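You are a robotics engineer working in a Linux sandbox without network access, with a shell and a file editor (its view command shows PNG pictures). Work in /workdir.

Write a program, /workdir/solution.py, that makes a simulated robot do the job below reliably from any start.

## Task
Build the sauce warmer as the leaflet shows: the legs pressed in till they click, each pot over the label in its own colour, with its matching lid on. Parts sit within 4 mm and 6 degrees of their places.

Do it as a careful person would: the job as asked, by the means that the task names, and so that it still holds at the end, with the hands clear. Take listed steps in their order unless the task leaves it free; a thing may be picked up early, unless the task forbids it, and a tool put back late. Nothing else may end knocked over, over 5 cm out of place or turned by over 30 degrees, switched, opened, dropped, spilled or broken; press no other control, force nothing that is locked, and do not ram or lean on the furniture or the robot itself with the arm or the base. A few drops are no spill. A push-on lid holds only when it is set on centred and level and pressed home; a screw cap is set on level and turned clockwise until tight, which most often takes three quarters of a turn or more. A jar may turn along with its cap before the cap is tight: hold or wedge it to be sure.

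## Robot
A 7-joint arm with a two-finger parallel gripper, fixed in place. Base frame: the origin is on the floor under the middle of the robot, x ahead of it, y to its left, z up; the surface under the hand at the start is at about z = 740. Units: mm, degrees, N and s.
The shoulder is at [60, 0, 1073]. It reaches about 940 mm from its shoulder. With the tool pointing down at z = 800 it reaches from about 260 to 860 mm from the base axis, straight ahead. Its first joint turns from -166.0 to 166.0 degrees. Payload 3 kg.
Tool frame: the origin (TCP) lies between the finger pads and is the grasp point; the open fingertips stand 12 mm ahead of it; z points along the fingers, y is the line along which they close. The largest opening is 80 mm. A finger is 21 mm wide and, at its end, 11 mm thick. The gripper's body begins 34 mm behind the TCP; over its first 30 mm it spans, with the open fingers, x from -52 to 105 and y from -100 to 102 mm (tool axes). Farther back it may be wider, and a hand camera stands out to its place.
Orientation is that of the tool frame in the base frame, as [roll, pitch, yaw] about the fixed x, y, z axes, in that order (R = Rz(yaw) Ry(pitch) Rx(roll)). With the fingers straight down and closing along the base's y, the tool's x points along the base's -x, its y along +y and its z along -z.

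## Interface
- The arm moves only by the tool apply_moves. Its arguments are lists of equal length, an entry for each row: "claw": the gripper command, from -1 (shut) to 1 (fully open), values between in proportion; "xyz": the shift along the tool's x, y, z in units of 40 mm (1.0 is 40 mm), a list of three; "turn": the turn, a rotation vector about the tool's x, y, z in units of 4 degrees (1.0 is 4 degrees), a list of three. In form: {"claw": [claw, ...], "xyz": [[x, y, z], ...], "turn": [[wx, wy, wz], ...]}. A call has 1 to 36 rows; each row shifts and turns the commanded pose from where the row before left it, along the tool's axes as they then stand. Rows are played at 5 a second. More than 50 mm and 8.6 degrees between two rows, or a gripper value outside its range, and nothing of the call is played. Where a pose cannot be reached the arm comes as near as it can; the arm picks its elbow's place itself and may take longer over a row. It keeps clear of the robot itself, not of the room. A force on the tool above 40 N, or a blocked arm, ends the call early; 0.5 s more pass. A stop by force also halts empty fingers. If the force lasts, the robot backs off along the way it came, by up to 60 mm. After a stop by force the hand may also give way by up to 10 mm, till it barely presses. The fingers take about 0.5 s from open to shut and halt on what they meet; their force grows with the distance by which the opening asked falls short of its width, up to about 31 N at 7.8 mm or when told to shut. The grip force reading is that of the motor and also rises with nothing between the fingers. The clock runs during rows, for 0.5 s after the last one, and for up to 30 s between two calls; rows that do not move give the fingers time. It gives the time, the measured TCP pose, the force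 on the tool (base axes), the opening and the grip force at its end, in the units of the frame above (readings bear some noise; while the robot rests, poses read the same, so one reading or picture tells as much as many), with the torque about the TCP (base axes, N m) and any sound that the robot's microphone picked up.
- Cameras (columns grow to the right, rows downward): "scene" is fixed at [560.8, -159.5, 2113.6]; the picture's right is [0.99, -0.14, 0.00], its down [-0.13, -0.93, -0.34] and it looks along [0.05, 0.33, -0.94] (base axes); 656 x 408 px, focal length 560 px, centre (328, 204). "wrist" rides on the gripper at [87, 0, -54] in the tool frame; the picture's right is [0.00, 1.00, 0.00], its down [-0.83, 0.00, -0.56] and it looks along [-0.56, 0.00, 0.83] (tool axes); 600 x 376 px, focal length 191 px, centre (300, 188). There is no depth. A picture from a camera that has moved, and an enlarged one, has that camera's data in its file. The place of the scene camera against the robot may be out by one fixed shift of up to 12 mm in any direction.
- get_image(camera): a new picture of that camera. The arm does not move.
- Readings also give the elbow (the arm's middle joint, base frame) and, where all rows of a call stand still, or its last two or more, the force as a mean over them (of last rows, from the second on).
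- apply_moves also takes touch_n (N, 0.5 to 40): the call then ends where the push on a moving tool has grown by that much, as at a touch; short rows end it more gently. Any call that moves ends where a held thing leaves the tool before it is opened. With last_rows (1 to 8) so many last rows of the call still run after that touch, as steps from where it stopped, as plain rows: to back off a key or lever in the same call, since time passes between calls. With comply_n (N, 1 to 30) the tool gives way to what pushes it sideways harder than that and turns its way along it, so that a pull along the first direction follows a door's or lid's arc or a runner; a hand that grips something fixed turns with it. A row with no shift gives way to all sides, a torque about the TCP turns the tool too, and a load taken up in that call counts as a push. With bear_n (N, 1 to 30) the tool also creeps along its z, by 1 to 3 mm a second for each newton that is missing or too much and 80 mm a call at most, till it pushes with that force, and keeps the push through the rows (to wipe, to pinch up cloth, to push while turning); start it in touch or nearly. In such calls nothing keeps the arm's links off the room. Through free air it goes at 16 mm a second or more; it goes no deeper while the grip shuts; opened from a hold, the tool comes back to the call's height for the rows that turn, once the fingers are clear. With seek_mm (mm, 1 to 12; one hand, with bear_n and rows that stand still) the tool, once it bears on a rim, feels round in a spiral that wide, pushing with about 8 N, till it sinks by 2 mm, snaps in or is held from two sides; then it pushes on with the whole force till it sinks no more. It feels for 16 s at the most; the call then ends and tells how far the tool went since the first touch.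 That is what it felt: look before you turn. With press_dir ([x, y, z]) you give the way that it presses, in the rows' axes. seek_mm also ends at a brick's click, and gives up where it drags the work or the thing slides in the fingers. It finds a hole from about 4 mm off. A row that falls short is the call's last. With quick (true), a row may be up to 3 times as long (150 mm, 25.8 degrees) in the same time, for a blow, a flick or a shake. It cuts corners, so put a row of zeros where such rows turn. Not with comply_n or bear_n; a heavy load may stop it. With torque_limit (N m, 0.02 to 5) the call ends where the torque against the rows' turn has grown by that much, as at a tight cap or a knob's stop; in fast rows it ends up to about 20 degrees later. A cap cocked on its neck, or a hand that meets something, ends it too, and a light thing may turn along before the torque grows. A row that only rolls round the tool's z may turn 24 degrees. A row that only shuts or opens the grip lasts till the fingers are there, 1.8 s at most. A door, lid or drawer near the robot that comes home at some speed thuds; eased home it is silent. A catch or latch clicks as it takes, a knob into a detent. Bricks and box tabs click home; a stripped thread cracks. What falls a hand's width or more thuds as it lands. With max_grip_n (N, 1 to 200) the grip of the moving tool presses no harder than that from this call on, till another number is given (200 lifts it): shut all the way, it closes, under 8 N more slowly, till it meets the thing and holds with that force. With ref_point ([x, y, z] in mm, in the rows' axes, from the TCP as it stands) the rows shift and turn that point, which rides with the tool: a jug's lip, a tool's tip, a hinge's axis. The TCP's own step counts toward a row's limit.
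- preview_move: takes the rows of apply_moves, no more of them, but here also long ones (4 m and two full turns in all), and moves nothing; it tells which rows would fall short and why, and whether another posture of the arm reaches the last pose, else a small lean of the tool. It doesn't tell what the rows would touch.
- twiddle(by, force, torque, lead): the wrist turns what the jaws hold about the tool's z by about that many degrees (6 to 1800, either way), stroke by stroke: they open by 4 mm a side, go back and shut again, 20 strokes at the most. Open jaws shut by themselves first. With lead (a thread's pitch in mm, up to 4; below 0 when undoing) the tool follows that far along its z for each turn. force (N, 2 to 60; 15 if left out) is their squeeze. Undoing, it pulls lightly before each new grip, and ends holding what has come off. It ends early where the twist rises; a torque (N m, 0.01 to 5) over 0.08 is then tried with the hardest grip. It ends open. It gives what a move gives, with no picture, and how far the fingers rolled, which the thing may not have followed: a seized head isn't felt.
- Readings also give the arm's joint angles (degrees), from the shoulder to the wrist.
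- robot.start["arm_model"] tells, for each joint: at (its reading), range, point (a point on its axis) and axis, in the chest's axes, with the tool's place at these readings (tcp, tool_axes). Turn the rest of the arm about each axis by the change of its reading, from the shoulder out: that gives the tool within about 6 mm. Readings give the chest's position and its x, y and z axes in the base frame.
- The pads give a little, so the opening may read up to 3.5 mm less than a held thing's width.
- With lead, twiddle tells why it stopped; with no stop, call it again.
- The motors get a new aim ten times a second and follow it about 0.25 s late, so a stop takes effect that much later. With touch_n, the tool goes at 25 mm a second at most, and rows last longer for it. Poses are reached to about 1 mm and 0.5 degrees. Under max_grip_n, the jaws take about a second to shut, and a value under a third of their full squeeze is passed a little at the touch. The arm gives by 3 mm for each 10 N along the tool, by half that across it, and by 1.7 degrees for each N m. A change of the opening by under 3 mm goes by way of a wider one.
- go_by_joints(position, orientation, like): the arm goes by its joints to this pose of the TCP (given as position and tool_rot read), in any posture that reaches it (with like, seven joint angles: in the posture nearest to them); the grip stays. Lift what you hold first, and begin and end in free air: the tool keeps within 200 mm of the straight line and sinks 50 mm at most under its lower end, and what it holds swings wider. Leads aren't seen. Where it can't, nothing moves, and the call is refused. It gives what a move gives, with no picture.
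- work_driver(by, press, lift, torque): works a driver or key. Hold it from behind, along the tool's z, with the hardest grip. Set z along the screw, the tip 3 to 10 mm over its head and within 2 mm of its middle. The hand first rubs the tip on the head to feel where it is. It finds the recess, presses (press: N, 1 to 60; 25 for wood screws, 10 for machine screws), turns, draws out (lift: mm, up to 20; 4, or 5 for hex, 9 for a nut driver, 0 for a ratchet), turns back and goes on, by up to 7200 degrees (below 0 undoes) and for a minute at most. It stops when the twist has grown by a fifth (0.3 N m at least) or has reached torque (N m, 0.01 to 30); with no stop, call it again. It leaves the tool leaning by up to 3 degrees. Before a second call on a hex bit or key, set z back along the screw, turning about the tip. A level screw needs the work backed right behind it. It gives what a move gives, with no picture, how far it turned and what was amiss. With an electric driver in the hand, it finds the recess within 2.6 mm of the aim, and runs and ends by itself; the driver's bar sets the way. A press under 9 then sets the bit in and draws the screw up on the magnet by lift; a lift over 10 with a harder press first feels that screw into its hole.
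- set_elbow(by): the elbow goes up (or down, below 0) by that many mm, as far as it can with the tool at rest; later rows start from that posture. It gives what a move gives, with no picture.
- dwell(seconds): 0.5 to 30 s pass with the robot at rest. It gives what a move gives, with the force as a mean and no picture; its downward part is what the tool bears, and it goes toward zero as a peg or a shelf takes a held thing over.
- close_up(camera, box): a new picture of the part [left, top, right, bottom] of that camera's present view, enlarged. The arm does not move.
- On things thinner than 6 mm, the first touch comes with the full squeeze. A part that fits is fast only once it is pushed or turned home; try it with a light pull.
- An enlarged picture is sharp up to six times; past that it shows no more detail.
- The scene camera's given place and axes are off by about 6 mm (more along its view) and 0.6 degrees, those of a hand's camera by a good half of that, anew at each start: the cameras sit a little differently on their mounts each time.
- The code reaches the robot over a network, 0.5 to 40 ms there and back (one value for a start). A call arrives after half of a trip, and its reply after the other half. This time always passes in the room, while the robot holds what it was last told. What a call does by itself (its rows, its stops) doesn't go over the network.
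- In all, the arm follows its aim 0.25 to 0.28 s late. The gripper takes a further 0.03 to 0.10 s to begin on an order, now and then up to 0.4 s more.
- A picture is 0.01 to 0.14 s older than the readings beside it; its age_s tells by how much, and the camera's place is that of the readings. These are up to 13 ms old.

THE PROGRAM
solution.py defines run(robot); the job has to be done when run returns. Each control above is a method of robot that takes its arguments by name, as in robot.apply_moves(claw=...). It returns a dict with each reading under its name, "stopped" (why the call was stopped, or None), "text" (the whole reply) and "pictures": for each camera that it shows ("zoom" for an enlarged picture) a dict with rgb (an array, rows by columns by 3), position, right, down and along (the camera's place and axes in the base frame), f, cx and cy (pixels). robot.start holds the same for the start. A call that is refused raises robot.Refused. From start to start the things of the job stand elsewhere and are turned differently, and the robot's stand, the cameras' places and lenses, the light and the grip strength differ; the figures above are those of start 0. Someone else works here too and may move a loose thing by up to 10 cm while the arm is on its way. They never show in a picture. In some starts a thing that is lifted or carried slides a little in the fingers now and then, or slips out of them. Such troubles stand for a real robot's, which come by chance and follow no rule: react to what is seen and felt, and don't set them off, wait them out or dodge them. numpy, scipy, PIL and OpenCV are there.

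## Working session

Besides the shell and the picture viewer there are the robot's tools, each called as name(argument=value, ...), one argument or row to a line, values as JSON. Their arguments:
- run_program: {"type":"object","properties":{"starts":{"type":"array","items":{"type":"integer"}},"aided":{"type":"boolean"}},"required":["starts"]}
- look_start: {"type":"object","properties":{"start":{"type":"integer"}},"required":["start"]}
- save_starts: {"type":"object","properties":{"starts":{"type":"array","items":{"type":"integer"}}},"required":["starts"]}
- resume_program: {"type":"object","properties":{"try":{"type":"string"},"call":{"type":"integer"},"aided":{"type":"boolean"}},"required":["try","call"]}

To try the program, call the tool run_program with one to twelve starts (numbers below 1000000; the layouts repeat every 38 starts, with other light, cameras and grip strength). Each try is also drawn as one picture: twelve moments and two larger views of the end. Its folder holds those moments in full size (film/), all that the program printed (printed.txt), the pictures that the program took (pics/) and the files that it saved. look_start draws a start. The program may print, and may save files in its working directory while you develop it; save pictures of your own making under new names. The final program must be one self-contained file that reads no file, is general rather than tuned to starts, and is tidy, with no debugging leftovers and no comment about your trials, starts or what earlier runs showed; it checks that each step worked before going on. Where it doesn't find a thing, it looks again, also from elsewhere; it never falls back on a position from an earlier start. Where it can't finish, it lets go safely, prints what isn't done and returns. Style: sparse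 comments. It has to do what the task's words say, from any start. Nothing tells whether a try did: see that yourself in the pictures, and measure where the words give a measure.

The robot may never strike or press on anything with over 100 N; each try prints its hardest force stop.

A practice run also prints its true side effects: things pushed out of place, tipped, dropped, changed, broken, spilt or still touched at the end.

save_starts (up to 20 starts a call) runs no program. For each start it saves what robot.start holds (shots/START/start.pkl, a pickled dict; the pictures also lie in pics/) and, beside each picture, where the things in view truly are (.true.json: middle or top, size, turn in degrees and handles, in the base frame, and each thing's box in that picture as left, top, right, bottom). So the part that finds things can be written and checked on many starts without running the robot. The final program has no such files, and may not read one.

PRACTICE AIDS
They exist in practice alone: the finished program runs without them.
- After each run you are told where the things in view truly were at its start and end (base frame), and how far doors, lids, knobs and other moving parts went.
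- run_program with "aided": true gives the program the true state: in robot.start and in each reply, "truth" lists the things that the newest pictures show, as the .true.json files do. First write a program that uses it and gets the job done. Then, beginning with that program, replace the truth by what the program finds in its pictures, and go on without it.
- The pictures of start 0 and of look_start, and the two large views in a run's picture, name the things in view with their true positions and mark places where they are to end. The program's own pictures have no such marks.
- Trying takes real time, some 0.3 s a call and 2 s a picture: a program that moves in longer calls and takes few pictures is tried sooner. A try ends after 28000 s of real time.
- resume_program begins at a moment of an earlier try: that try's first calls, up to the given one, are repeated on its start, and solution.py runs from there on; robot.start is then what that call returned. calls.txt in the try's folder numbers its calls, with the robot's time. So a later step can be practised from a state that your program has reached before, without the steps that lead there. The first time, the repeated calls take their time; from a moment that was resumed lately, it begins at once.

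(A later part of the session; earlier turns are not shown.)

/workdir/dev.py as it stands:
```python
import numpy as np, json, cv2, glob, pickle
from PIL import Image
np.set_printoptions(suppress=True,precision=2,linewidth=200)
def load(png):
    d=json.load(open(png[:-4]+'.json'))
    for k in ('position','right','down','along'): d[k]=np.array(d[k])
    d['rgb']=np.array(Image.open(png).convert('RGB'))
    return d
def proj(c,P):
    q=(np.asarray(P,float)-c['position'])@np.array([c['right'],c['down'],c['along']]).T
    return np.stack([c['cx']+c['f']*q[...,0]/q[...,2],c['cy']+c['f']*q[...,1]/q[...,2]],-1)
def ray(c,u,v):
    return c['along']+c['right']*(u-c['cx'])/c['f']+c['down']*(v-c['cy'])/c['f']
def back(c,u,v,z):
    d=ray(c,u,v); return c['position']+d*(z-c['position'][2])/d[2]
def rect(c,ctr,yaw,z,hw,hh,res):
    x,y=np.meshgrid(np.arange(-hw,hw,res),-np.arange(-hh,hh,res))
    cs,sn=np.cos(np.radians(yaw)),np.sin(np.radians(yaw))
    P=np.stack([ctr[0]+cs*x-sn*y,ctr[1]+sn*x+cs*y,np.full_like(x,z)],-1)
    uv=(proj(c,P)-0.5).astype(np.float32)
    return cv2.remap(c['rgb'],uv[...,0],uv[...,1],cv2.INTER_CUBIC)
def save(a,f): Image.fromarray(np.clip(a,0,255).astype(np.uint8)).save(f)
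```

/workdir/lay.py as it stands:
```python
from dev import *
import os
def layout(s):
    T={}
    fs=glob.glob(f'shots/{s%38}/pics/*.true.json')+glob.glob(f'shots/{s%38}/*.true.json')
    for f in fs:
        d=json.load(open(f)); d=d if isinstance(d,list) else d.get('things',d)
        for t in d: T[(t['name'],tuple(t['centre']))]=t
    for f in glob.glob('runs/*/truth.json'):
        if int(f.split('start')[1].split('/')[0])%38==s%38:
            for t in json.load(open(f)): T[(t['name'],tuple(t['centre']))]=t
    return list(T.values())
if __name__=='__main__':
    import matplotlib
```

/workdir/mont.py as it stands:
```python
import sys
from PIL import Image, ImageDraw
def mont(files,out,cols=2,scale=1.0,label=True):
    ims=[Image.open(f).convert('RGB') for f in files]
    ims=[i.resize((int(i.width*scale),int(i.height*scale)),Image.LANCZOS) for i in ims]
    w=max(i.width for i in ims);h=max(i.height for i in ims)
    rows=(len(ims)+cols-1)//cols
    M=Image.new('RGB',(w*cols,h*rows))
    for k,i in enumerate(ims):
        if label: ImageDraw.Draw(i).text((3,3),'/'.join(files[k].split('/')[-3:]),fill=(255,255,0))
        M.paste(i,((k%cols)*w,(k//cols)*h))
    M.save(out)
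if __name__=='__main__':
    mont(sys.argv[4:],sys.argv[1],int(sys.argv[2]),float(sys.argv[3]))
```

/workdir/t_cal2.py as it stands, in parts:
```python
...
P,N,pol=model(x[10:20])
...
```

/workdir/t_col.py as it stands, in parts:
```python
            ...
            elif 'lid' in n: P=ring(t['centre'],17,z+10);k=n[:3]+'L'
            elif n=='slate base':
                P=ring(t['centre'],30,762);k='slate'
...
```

```bash
cd /workdir; cat > drawlay.py <<'E'
from lay import *
import cv2
ims=[]
for s in range(38):
    L=layout(s); N={t['name']:t for t in L}
    im=np.full((300,330,3),255,np.uint8)
    b=N.get('slate base',L[0])
    a=np.arctan2(b['centre'][1],b['centre'][0]-60)
    def P(p):
        x,y=p[0]-60,p[1]; u=x*np.cos(a)+y*np.sin(a); v=-x*np.sin(a)+y*np.cos(a)
        return (int(165-v/4),int(290-u/4))
    for t in L:
        c=np.array(t['centre'][:2]);sz=np.array(t['size'][:2])/2;y=np.radians(t['yaw']);R=np.array([[np.cos(y),-np.sin(y)],[np.sin(y),np.cos(y)]])
        n=t['name']
        col=(200,0,0) if 'red' in n else (255,100,200) if 'pink' in n else (0,150,0) if 'green' in n else (200,170,0) if 'tea' in n else (0,0,255) if 'leaf' in n else (0,0,0)
        if abs(sz[0]-sz[1])<1: cv2.circle(im,P(c),int(sz[0]/4+.5),col,1 if 'sauce' in n else -1)
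        else:
            q=[P(c+R@(sz*k)) for k in ((-1,-1),(1,-1),(1,1),(-1,1))]
            cv2.polylines(im,[np.array(q)],True,col,1)
            if 'base' in n or 'leaf' in n: cv2.line(im,q[0],q[1],col,3)
    cv2.circle(im,(165,290),785//4,(180,180,180),1)
    cv2.putText(im,f'{s} n{len(L)}',(3,14),0,.5,(0,0,0),1)
    ims.append(im)
ims+= [np.full_like(im,255)]*2
save(np.vstack([np.hstack(ims[i*5:i*5+5]) for i in range(4)]),'tmp/l1.png')
save(np.vstack([np.hstack(ims[20+i*5:20+i*5+5]) for i in range(4)]),'tmp/l2.png')
E
python3 drawlay.py
```

```text
(no output)
```

View /workdir/tmp/l1.png

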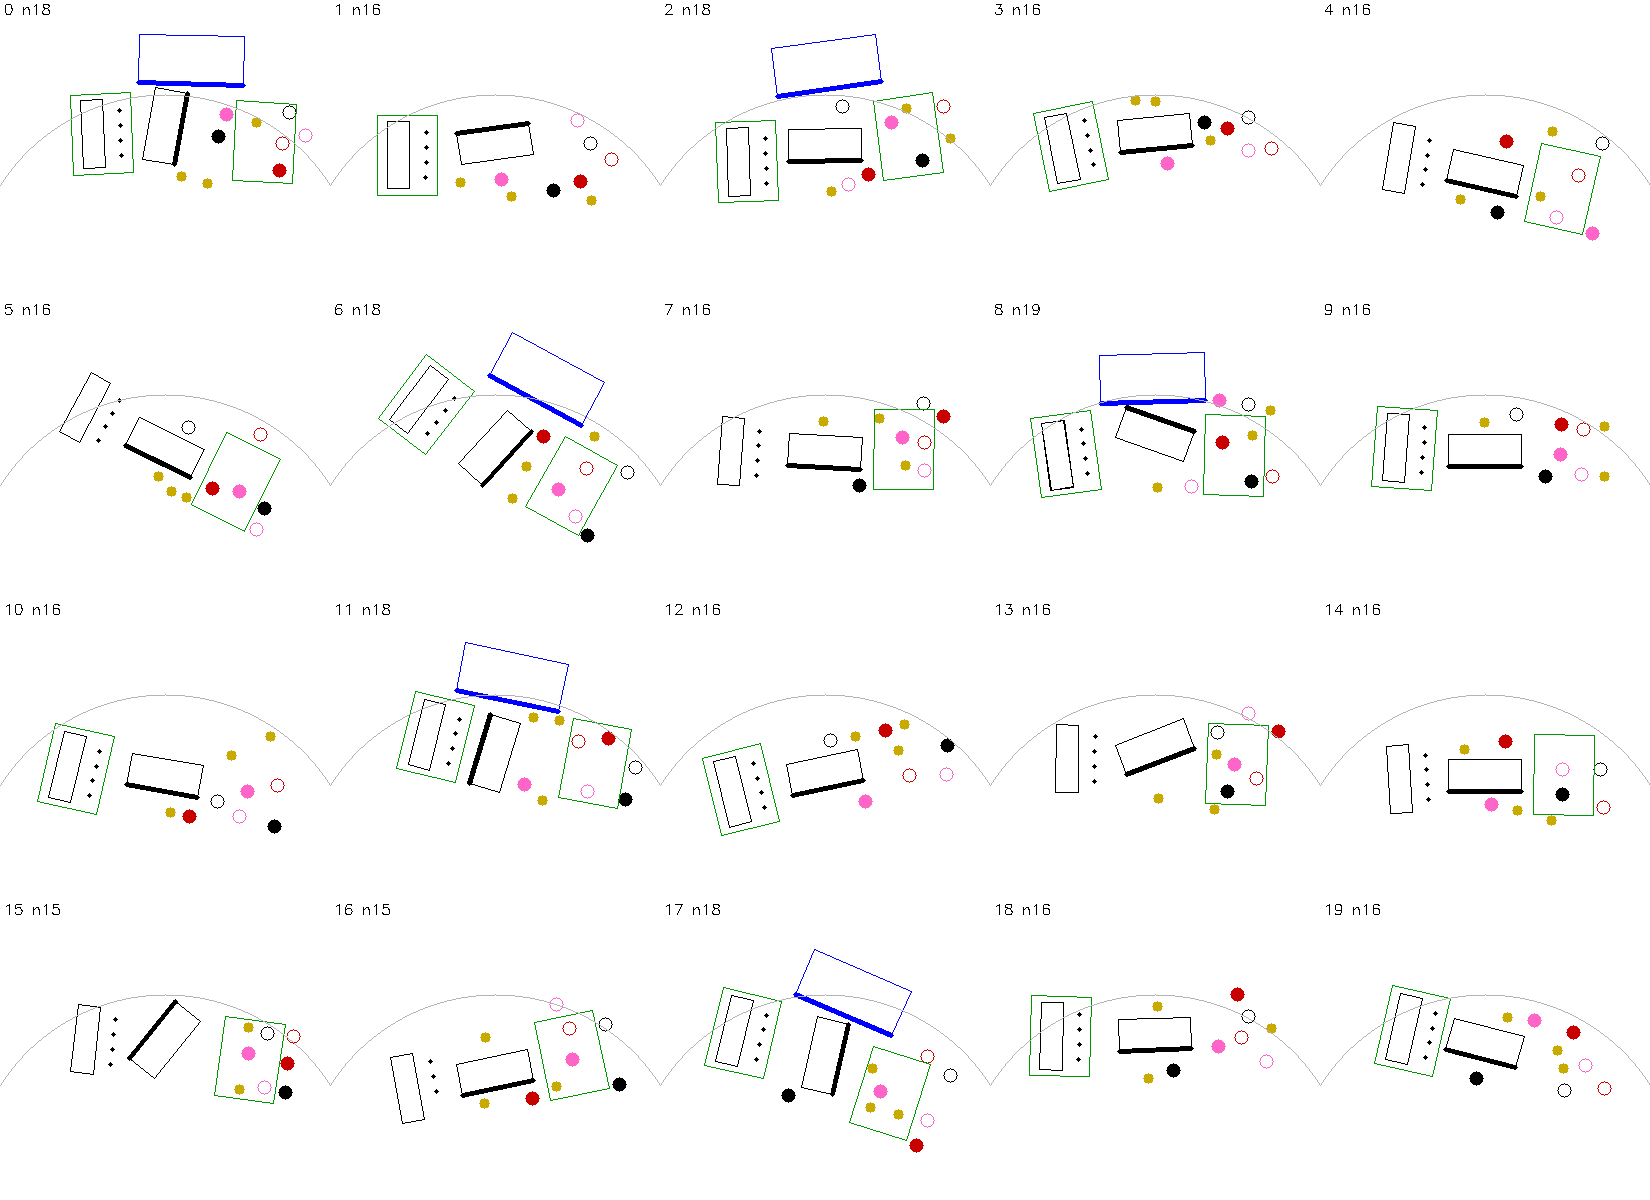

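View /workdir/tmp/l2.png

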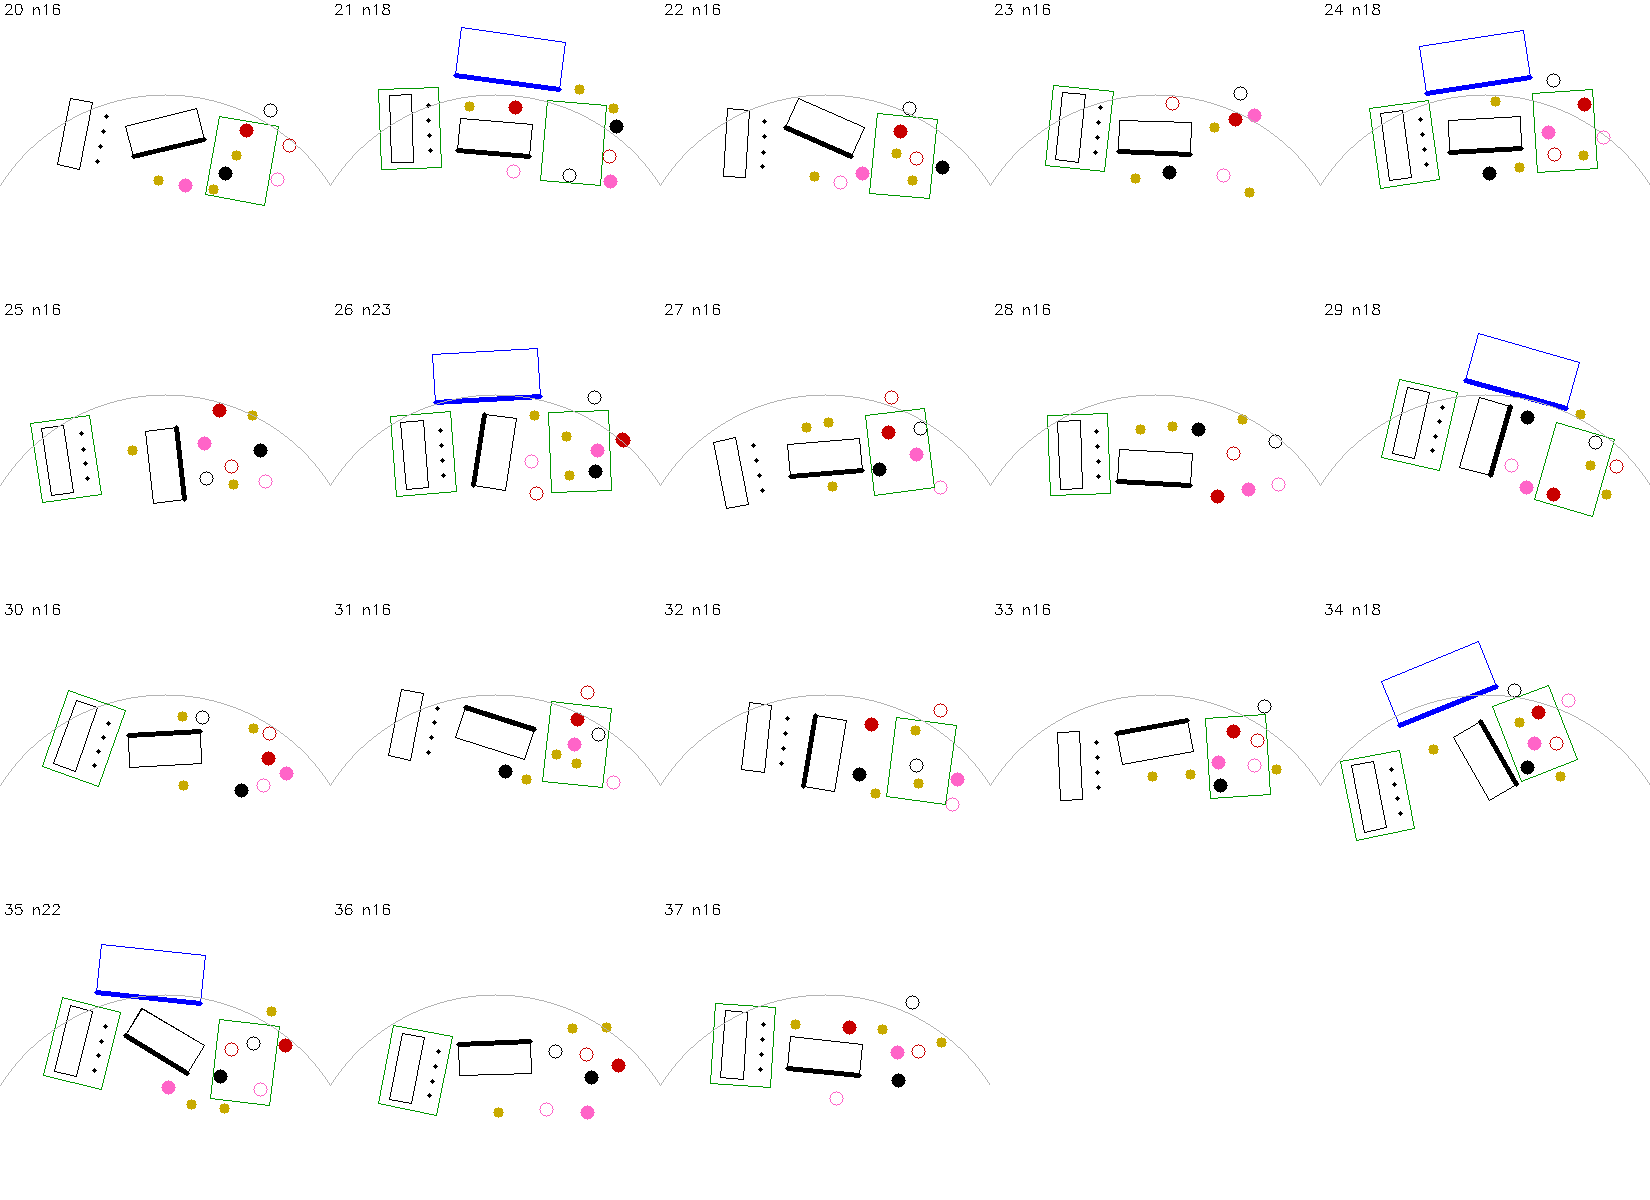

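```bash
cd /workdir; ls runs/00[6-9]_start37/pics/*.png runs/010_start37/pics/*.png | grep -v 000_ | tr '\n' ' '; python3 - <<'E'
from dev import *
for f in sorted(glob.glob('runs/00[6-9]_start37/pics/*zoom.png')):
    c=load(f); print(f,c['rgb'].shape,c['f'],c['cx'],c['cy'],c['position'])
E
```

```text
runs/006_start37/pics/003_zoom.png runs/006_start37/pics/005_zoom.png runs/006_start37/pics/008_zoom.png runs/006_start37/pics/010_zoom.png runs/006_start37/pics/013_zoom.png runs/006_start37/pics/015_zoom.png runs/006_start37/pics/018_zoom.png runs/006_start37/pics/020_zoom.png runs/006_start37/pics/026_zoom.png runs/006_start37/pics/031_zoom.png runs/006_start37/pics/041_zoom.png runs/006_start37/pics/051_zoom.png runs/006_start37/pics/059_zoom.png runs/006_start37/pics/067_zoom.png runs/007_start37/pics/003_zoom.png runs/007_start37/pics/008_zoom.png runs/007_start37/pics/012_zoom.png runs/007_start37/pics/018_zoom.png runs/007_start37/pics/023_zoom.png runs/007_start37/pics/028_zoom.png runs/007_start37/pics/036_zoom.png runs/007_start37/pics/042_zoom.png runs/007_start37/pics/045_wrist.png runs/007_start37/pics/046_zoom.png runs/007_start37/pics/049_zoom.png runs/007_start37/pics/052_zoom.png runs/007_start37/pics/054_zoom.png runs/007_start37/pics/055_zoom.png runs/007_start37/pics/062_zoom.png runs/007_start37/pics/074_zoom.png runs/008_start37/pics/119_zoom.png runs/008_start37/pics/121_zoom.png runs/008_start37/pics/125_zoom.png runs/008_start37/pics/129_zoom.png runs/008_start37/pics/131_zoom.png runs/008_start37/pics/133_zoom.png runs/008_start37/pics/138_zoom.png runs/008_start37/pics/140_zoom.png runs/008_start37/pics/142_zoom.png runs/008_start37/pics/147_zoom.png runs/008_start37/pics/149_zoom.png runs/008_start37/pics/151_zoom.png runs/009_start37/pics/119_zoom.png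 runs/009_start37/pics/135_wrist.png runs/009_start37/pics/138_wrist.png runs/009_start37/pics/141_wrist.png runs/009_start37/pics/142_scene.png runs/009_start37/pics/162_wrist.png runs/009_start37/pics/165_wrist.png runs/009_start37/pics/168_wrist.png runs/009_start37/pics/169_scene.png runs/009_start37/pics/179_wrist.png runs/009_start37/pics/182_wrist.png runs/009_start37/pics/184_wrist.png runs/009_start37/pics/187_wrist.png runs/009_start37/pics/199_wrist.png runs/009_start37/pics/200_zoom.png runs/009_start37/pics/207_zoom.png runs/009_start37/pics/219_wrist.png runs/009_start37/pics/220_zoom.png runs/009_start37/pics/231_zoom.png runs/009_start37/pics/242_zoom.png runs/009_start37/pics/249_zoom.png runs/009_start37/pics/261_zoom.png runs/009_start37/pics/272_zoom.png runs/010_start37/pics/003_scene.png runs/010_start37/pics/005_scene.png runs/010_start37/pics/008_scene.png runs/010_start37/pics/010_scene.png runs/006_start37/pics/003_zoom.png (376, 600, 3) 286.9 300.0 282.0 [341.  349.6 954.3]
runs/006_start37/pics/005_zoom.png (376, 600, 3) 286.9 300.0 282.0 [403.4 286.  930.7]
runs/006_start37/pics/008_zoom.png (376, 600, 3) 286.9 300.0 282.0 [280.6 408.8 934.3]
runs/006_start37/pics/010_zoom.png (376, 600, 3) 286.9 300.0 282.0 [465.6 351.5 953.3]
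runs/006_start37/pics/013_zoom.png (376, 600, 3) 286.9 300.0 282.0 [355.  481.5 954.4]
runs/006_start37/pics/015_zoom.png (376, 600, 3) 286.9 300.0 282.0 [433.8 441.7 953.2]
runs/006_start37/pics/018_zoom.png (376, 600, 3) 286.9 300.0 282.0 [318.  447.9 953.7]
runs/006_start37/pics/020_zoom.png (376, 600, 3) 286.9 300.0 282.0 [318.1 448.  953.6]
runs/006_start37/pics/026_zoom.png (376, 600, 3) 286.9 300.0 282.0 [318.1 448.  953.6]
runs/006_start37/pics/031_zoom.png (376, 600, 3) 286.9 300.0 282.0 [318.1 448.  953.6]
runs/006_start37/pics/041_zoom.png (376, 600, 3) 286.9 300.0 282.0 [317.8 447.8 950.6]
runs/006_start37/pics/051_zoom.png (376, 600, 3) 286.9 300.0 282.0 [317.5 447.9 967.3]
runs/006_start37/pics/059_zoom.png (376, 600, 3) 286.9 300.0 282.0 [317.8 448.1 979.2]
runs/006_start37/pics/067_zoom.png (376, 600, 3) 286.9 300.0 282.0 [ 317.3  448.2 1038.4]
runs/007_start37/pics/003_zoom.png (376, 600, 3) 573.8 300.0 174.5 [585.4 282.5 858.9]
runs/007_start37/pics/008_zoom.png (376, 600, 3) 573.8 300.0 -5.5 [583.  280.2 880.1]
runs/007_start37/pics/012_zoom.png (376, 600, 3) 573.8 300.0 -5.5 [405.2 296.5 854.9]
runs/007_start37/pics/018_zoom.png (376, 600, 3) 573.8 300.0 54.5 [405.4 295.8 874.7]
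runs/007_start37/pics/023_zoom.png (376, 600, 3) 573.8 300.0 174.5 [330.9 523.1 852.4]
runs/007_start37/pics/028_zoom.png (376, 600, 3) 573.8 300.0 -5.5 [331.1 522.5 874.4]
runs/007_start37/pics/036_zoom.png (376, 600, 3) 573.8 300.0 -5.5 [348.6 354.9 855.4]
runs/007_start37/pics/042_zoom.png (376, 600, 3) 573.8 300.0 54.5 [349.5 355.  869.2]
runs/007_start37/pics/046_zoom.png (376, 600, 3) 1147.7 300.0 350.0 [112.3 471.7 982.7]
runs/007_start37/pics/049_zoom.png (376, 600, 3) 573.8 300.0 174.5 [112.  473.2 931. ]
runs/007_start37/pics/052_zoom.png (376, 600, 3) 573.8 300.0 54.5 [111.3 472.8 878.3]
runs/007_start37/pics/054_zoom.png (376, 600, 3) 573.8 300.0 174.5 [111.6 474.6 928.3]
runs/007_start37/pics/055_zoom.png (376, 600, 3) 653.8 300.0 -109.4 [111.6 474.6 928.3]
runs/007_start37/pics/062_zoom.png (376, 600, 3) 1147.7 300.0 290.0 [237.  419.2 898.7]
runs/007_start37/pics/074_zoom.png (376, 600, 3) 1147.7 300.0 290.0 [237.2 418.9 878.2]
runs/008_start37/pics/119_zoom.png (376, 600, 3) 378.5 300.0 253.3 [  92.4  617.2 1002.6]
runs/008_start37/pics/121_zoom.png (376, 600, 3) 286.9 300.0 192.5 [215.1 618.1 904.2]
runs/008_start37/pics/125_zoom.png (376, 600, 3) 382.6 300.0 176.0 [ 346.9  355.4 1014.1]
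runs/008_start37/pics/129_zoom.png (376, 600, 3) 653.8 300.0 129.9 [640.8 122.9 901.9]
runs/008_start37/pics/131_zoom.png (376, 600, 3) 479.5 300.0 471.3 [701.8 182.8 904.4]
runs/008_start37/pics/133_zoom.png (376, 600, 3) 899.0 300.0 -150.4 [558.2  43.6 905.1]
runs/008_start37/pics/138_zoom.png (376, 600, 3) 653.8 300.0 129.9 [504.6  87.4 902.7]
runs/008_start37/pics/140_zoom.png (376, 600, 3) 479.5 300.0 471.3 [564.4 146.8 905.6]
runs/008_start37/pics/142_zoom.png (376, 600, 3) 899.0 300.0 -150.4 [425.8   7.8 904.9]
runs/008_start37/pics/147_zoom.png (376, 600, 3) 653.8 300.0 129.9 [572.1 175.2 903.7]
runs/008_start37/pics/149_zoom.png (376, 600, 3) 479.5 300.0 471.3 [631.4 236.2 905.4]
runs/008_start37/pics/151_zoom.png (376, 600, 3) 899.0 300.0 -150.4 [492.1  95.1 903.1]
runs/009_start37/pics/119_zoom.png (376, 600, 3) 378.5 300.0 253.3 [  93.   615.9 1007.7]
runs/009_start37/pics/200_zoom.png (376, 600, 3) 479.5 300.0 45.1 [635.9 124.7 983.9]
runs/009_start37/pics/207_zoom.png (376, 600, 3) 573.8 300.0 174.5 [290.7 416.3 972.2]
runs/009_start37/pics/220_zoom.png (376, 600, 3) 479.5 300.0 45.1 [269.5 191.3 985.1]
runs/009_start37/pics/231_zoom.png (376, 600, 3) 573.8 300.0 174.5 [404.8 295.9 973.7]
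runs/009_start37/pics/242_zoom.png (376, 600, 3) 479.5 300.0 45.1 [571.1 174.4 982.5]
runs/009_start37/pics/249_zoom.png (376, 600, 3) 573.8 300.0 174.5 [405.1 297.8 989. ]
runs/009_start37/pics/261_zoom.png (376, 600, 3) 479.5 300.0 45.1 [490.1 379.8 992.4]
runs/009_start37/pics/272_zoom.png (376, 600, 3) 573.8 300.0 174.5 [289.  412.6 967.7]
```

```bash
cd /workdir; A=runs/007_start37/pics; B=runs/008_start37/pics; C=runs/009_start37/pics; python3 mont.py tmp/m.png 4 0.8 $A/003_zoom.png $A/008_zoom.png $A/018_zoom.png $A/046_zoom.png $A/049_zoom.png $A/054_zoom.png $A/055_zoom.png $A/062_zoom.png $B/119_zoom.png $C/138_wrist.png $B/125_zoom.png $B/138_zoom.png $C/200_zoom.png $C/207_zoom.png $C/242_zoom.png $C/272_zoom.png
```

```text
(no output)
```

View /workdir/tmp/m.png

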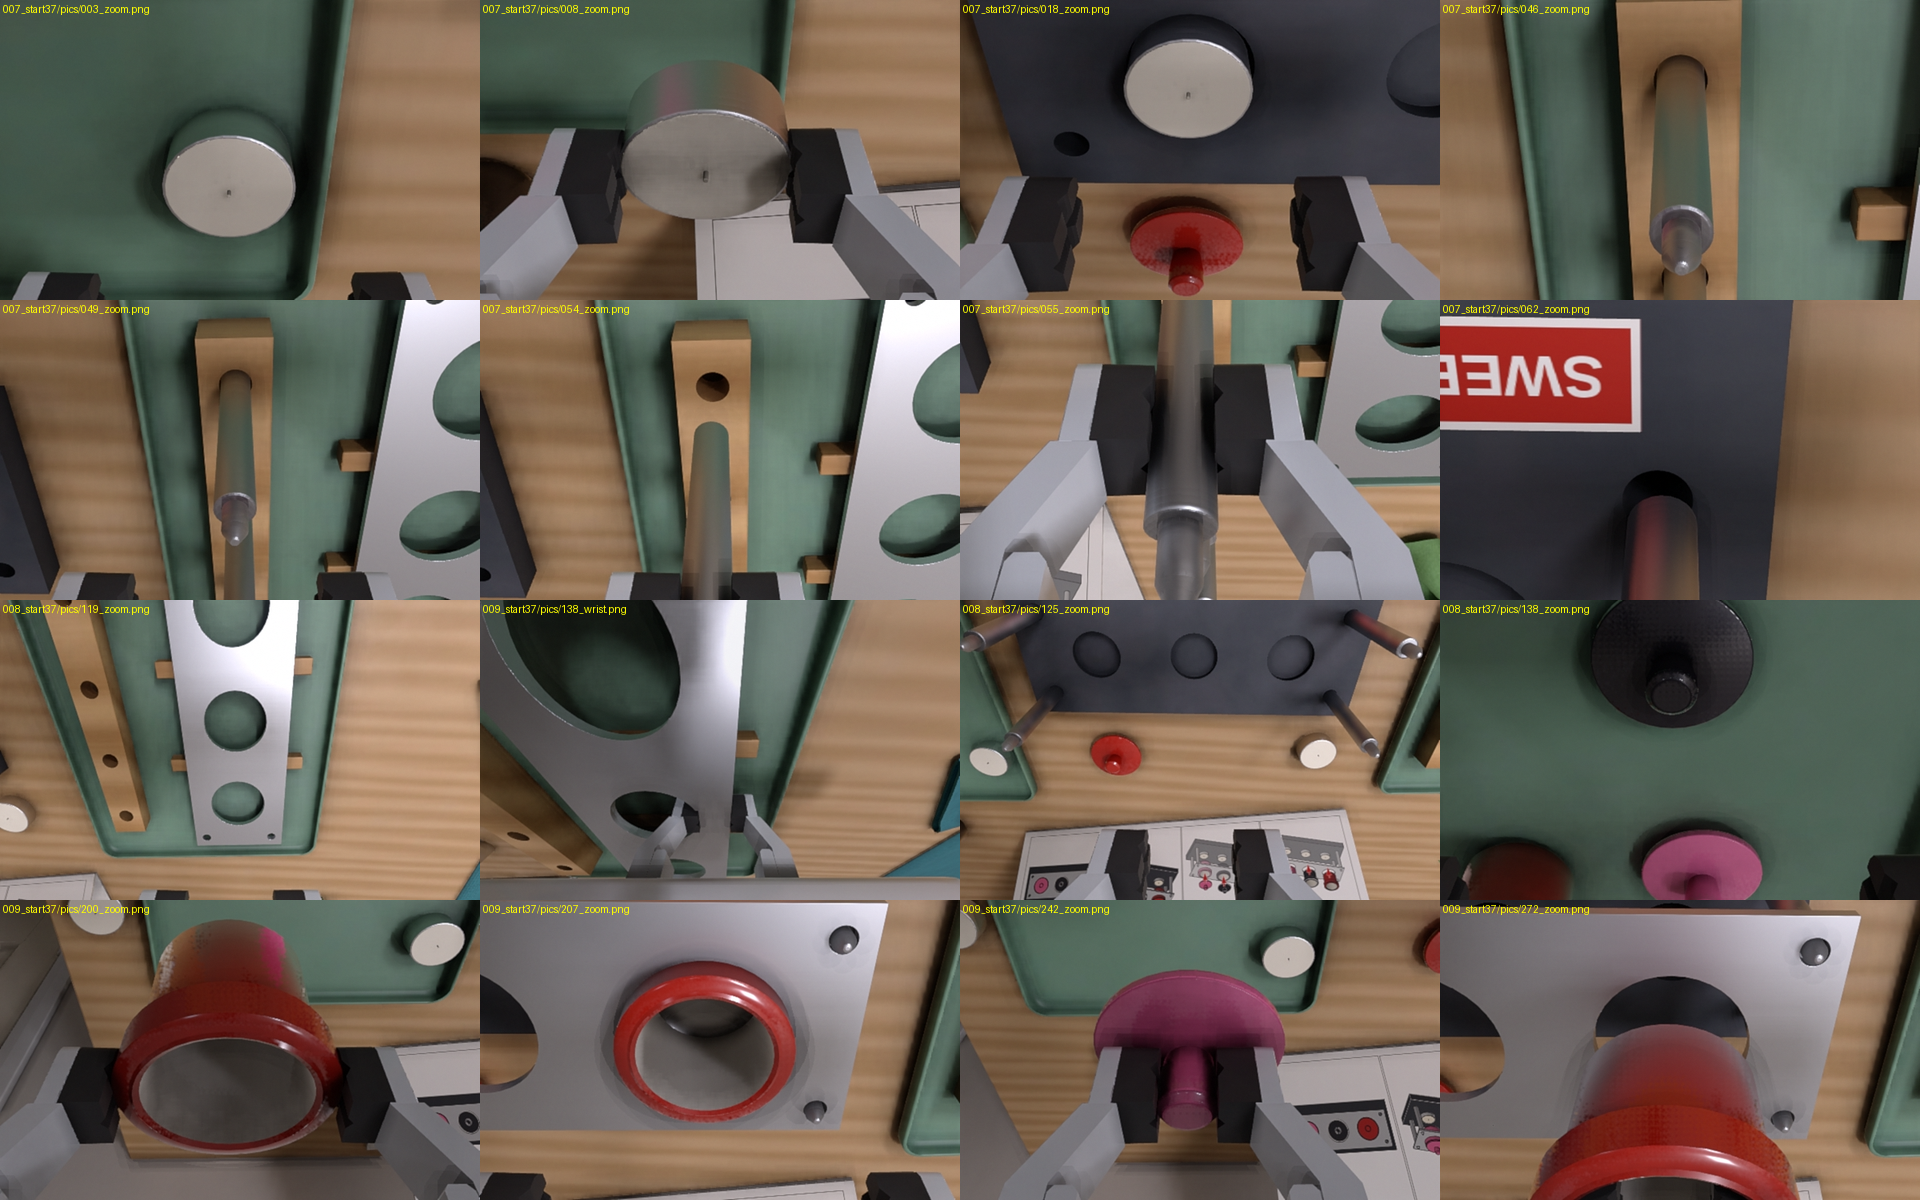

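```bash
cd /workdir; cat t_col.py; cat t_cal2.py | head -40; cat mont.py; python3 - <<'E'
from lay import *
for s in (38,40,44,46,49,55,59,62,64,67,72,73):
    L=json.load(open(f'runs/011_start{s}/truth.json')); N={t['name']:t for t in L}
    lf=N['warmer leaflet']; b=N['slate base']; lt=N['green leg tray']; pt=N['green pot tray']; pl=N['warmer plate']
    y=np.radians(lf['yaw']);R=np.array([[np.cos(y),-np.sin(y)],[np.sin(y),np.cos(y)]])
    f=lambda t:((np.array(t['centre'][:2])-lf['centre'][:2])@R).round().tolist()+[(t['yaw']-lf['yaw']+180)%360-180]
    print(s,'base',f(b),'lt',f(lt),'pt',f(pt),'plate',f(pl),'shoulder',((np.array([60,0])-lf['centre'][:2])@R).round(), 'maxy',max(f(t)[1] for t in L if 'tea' in t['name'] or 'pot' in t['name']))
E
```

```text
from dev import *
from scipy.ndimage import map_coordinates
def samp(c,P):
    uv=proj(c,P); h,w=c['rgb'].shape[:2]
    if (uv<2).any() or (uv[:,0]>w-2).any() or (uv[:,1]>(240 if w==600 else h-2)).any(): return None
    return np.median(np.array([map_coordinates(c['rgb'][...,k].astype(float),[uv[:,1]-.5,uv[:,0]-.5],order=1) for k in range(3)]),1)
def ring(c,r,z):
    a=np.linspace(0,6.28,20); return np.c_[c[0]+r*np.cos(a),c[1]+r*np.sin(a),0*a+z]
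from collections import defaultdict
for d in sorted(glob.glob('runs/011_*')):
    T=json.load(open(d+'/truth.json'))
    cams=[load(f) for f in sorted(glob.glob(d+'/pics/*wrist.png'))[1:]]
    S=defaultdict(list)
    for c in cams:
        for t in T:
            n=t['name'];z=t['foot_top_z'][0];y=np.radians(t['yaw']); ey=np.array([-np.sin(y),np.cos(y),0])
            if n=='tealight': P=ring(t['centre'],8,z+16);k='tea'
            elif 'lid' in n: P=ring(t['centre'],17,z+10);k=n[:3]+'L'
            elif n=='slate base':
                P=ring(t['centre'],30,762);k='slate'
                v=samp(c,ring(t['centre'],175,740)); 
                if v is not None: S['wood'].append(v)
            elif n=='green pot tray': P=ring(t['centre'],70,744);k='tray'
            elif n=='warmer plate': P=ring(t['centre'],35,761);k='plate'
            elif 'leaf' in n: P=ring(np.array(t['centre'])-ey*88,2,755);k='paper'
            else: continue
            v=samp(c,P)
            if v is not None: S[k].append(v)
    w=np.median(S['wood'],0)
    print(d[-2:],w.astype(int),' '.join(f"{k}:"+','.join(str(int(x)) for x in np.median(S[k],0)/w*[170,128,90]) for k in ('tea','redL','pinL','blaL','slate','tray','plate','paper') if S[k]))
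from t_cal import *
fs=[f for f in sorted(glob.glob('runs/006_start37/pics/*.png'))[2:] if 'scene' not in f]
cams=[load(f) for f in fs]
x=solve(cams,[404,410,-46])
P,N,pol=model(x[10:20])
for c in cams:
    cc=corr(c,x[4:10]); ok,u,m=measure(cc,place(P,x),place(N,x,True),pol,1.5)
    f=lambda d:(((proj(cc,place(P,x[:4]+d))-u)*m).sum(1))[ok]
    r=least_squares(f,np.zeros(4),loss='cauchy',f_scale=0.4)
    print(c['position'],r.x,np.median(abs(r.fun)).round(2),ok.sum())
import sys
from PIL import Image, ImageDraw
def mont(files,out,cols=2,scale=1.0,label=True):
    ims=[Image.open(f).convert('RGB') for f in files]
    ims=[i.resize((int(i.width*scale),int(i.height*scale)),Image.LANCZOS) for i in ims]
    w=max(i.width for i in ims);h=max(i.height for i in ims)
    rows=(len(ims)+cols-1)//cols
    M=Image.new('RGB',(w*cols,h*rows))
    for k,i in enumerate(ims):
        if label: ImageDraw.Draw(i).text((3,3),'/'.join(files[k].split('/')[-3:]),fill=(255,255,0))
        M.paste(i,((k%cols)*w,(k//cols)*h))
    M.save(out)
if __name__=='__main__':
    mont(sys.argv[4:],sys.argv[1],int(sys.argv[2]),float(sys.argv[3]))
38 base [-101.0, -269.0, 81.0] lt [-352.0, -304.0, 4.0] pt [299.0, -323.0, -2.0] plate [-388.0, -306.0, 94.0] shoulder [ -85. -923.] maxy -200.0
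40 base [-49.0, -315.0, -7.0] lt [-367.0, -340.0, -6.0] pt [285.0, -327.0, 0.0] plate [-402.0, -336.0, 84.0] shoulder [-128. -890.] maxy -172.0
44 base [-53.0, -341.0, 76.0] lt [-378.0, -320.0, -9.0] pt [289.0, -330.0, -1.0] plate [-412.0, -315.0, 81.0] shoulder [ 217. -841.] maxy -113.0
46 base [3.0, -226.0, 159.0] lt [-355.0, -293.0, 6.0] pt [318.0, -319.0, -3.0] plate [-389.0, -297.0, 96.0] shoulder [ -15. -847.] maxy -97.0
49 base [-6.0, -313.0, -95.0] lt [-252.0, -297.0, -2.0] pt [394.0, -270.0, 1.0] plate [-288.0, -295.0, 88.0] shoulder [ 105. -847.] maxy -133.0
55 base [-4.0, -275.0, 100.0] lt [-340.0, -322.0, 10.0] pt [293.0, -311.0, 6.0] plate [-375.0, -328.0, 100.0] shoulder [ 209. -769.] maxy -117.0
59 base [-18.0, -320.0, 3.0] lt [-359.0, -331.0, 10.0] pt [297.0, -300.0, 3.0] plate [-393.0, -338.0, 100.0] shoulder [  66. -925.] maxy -82.0
62 base [-6.0, -293.0, -6.0] lt [-329.0, -283.0, -1.0] pt [313.0, -328.0, -5.0] plate [-365.0, -283.0, 89.0] shoulder [-101. -907.] maxy -121.0
64 base [16.0, -309.0, -102.0] lt [-271.0, -299.0, 1.0] pt [356.0, -327.0, -2.0] plate [-306.0, -300.0, 91.0] shoulder [ -18. -859.] maxy -116.0
67 base [-71.0, -292.0, 90.0] lt [-337.0, -318.0, 3.0] pt [309.0, -320.0, 0.0] plate [-371.0, -320.0, 93.0] shoulder [  96. -882.] maxy -104.0
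72 base [54.0, -357.0, 98.0] lt [-395.0, -320.0, -11.0] pt [281.0, -328.0, -1.0] plate [-429.0, -313.0, 79.0] shoulder [-140. -833.] maxy -138.0
73 base [84.0, -261.0, -25.0] lt [-245.0, -306.0, -8.0] pt [411.0, -313.0, -1.0] plate [-280.0, -300.0, 82.0] shoulder [ 146. -854.] maxy -101.0
```

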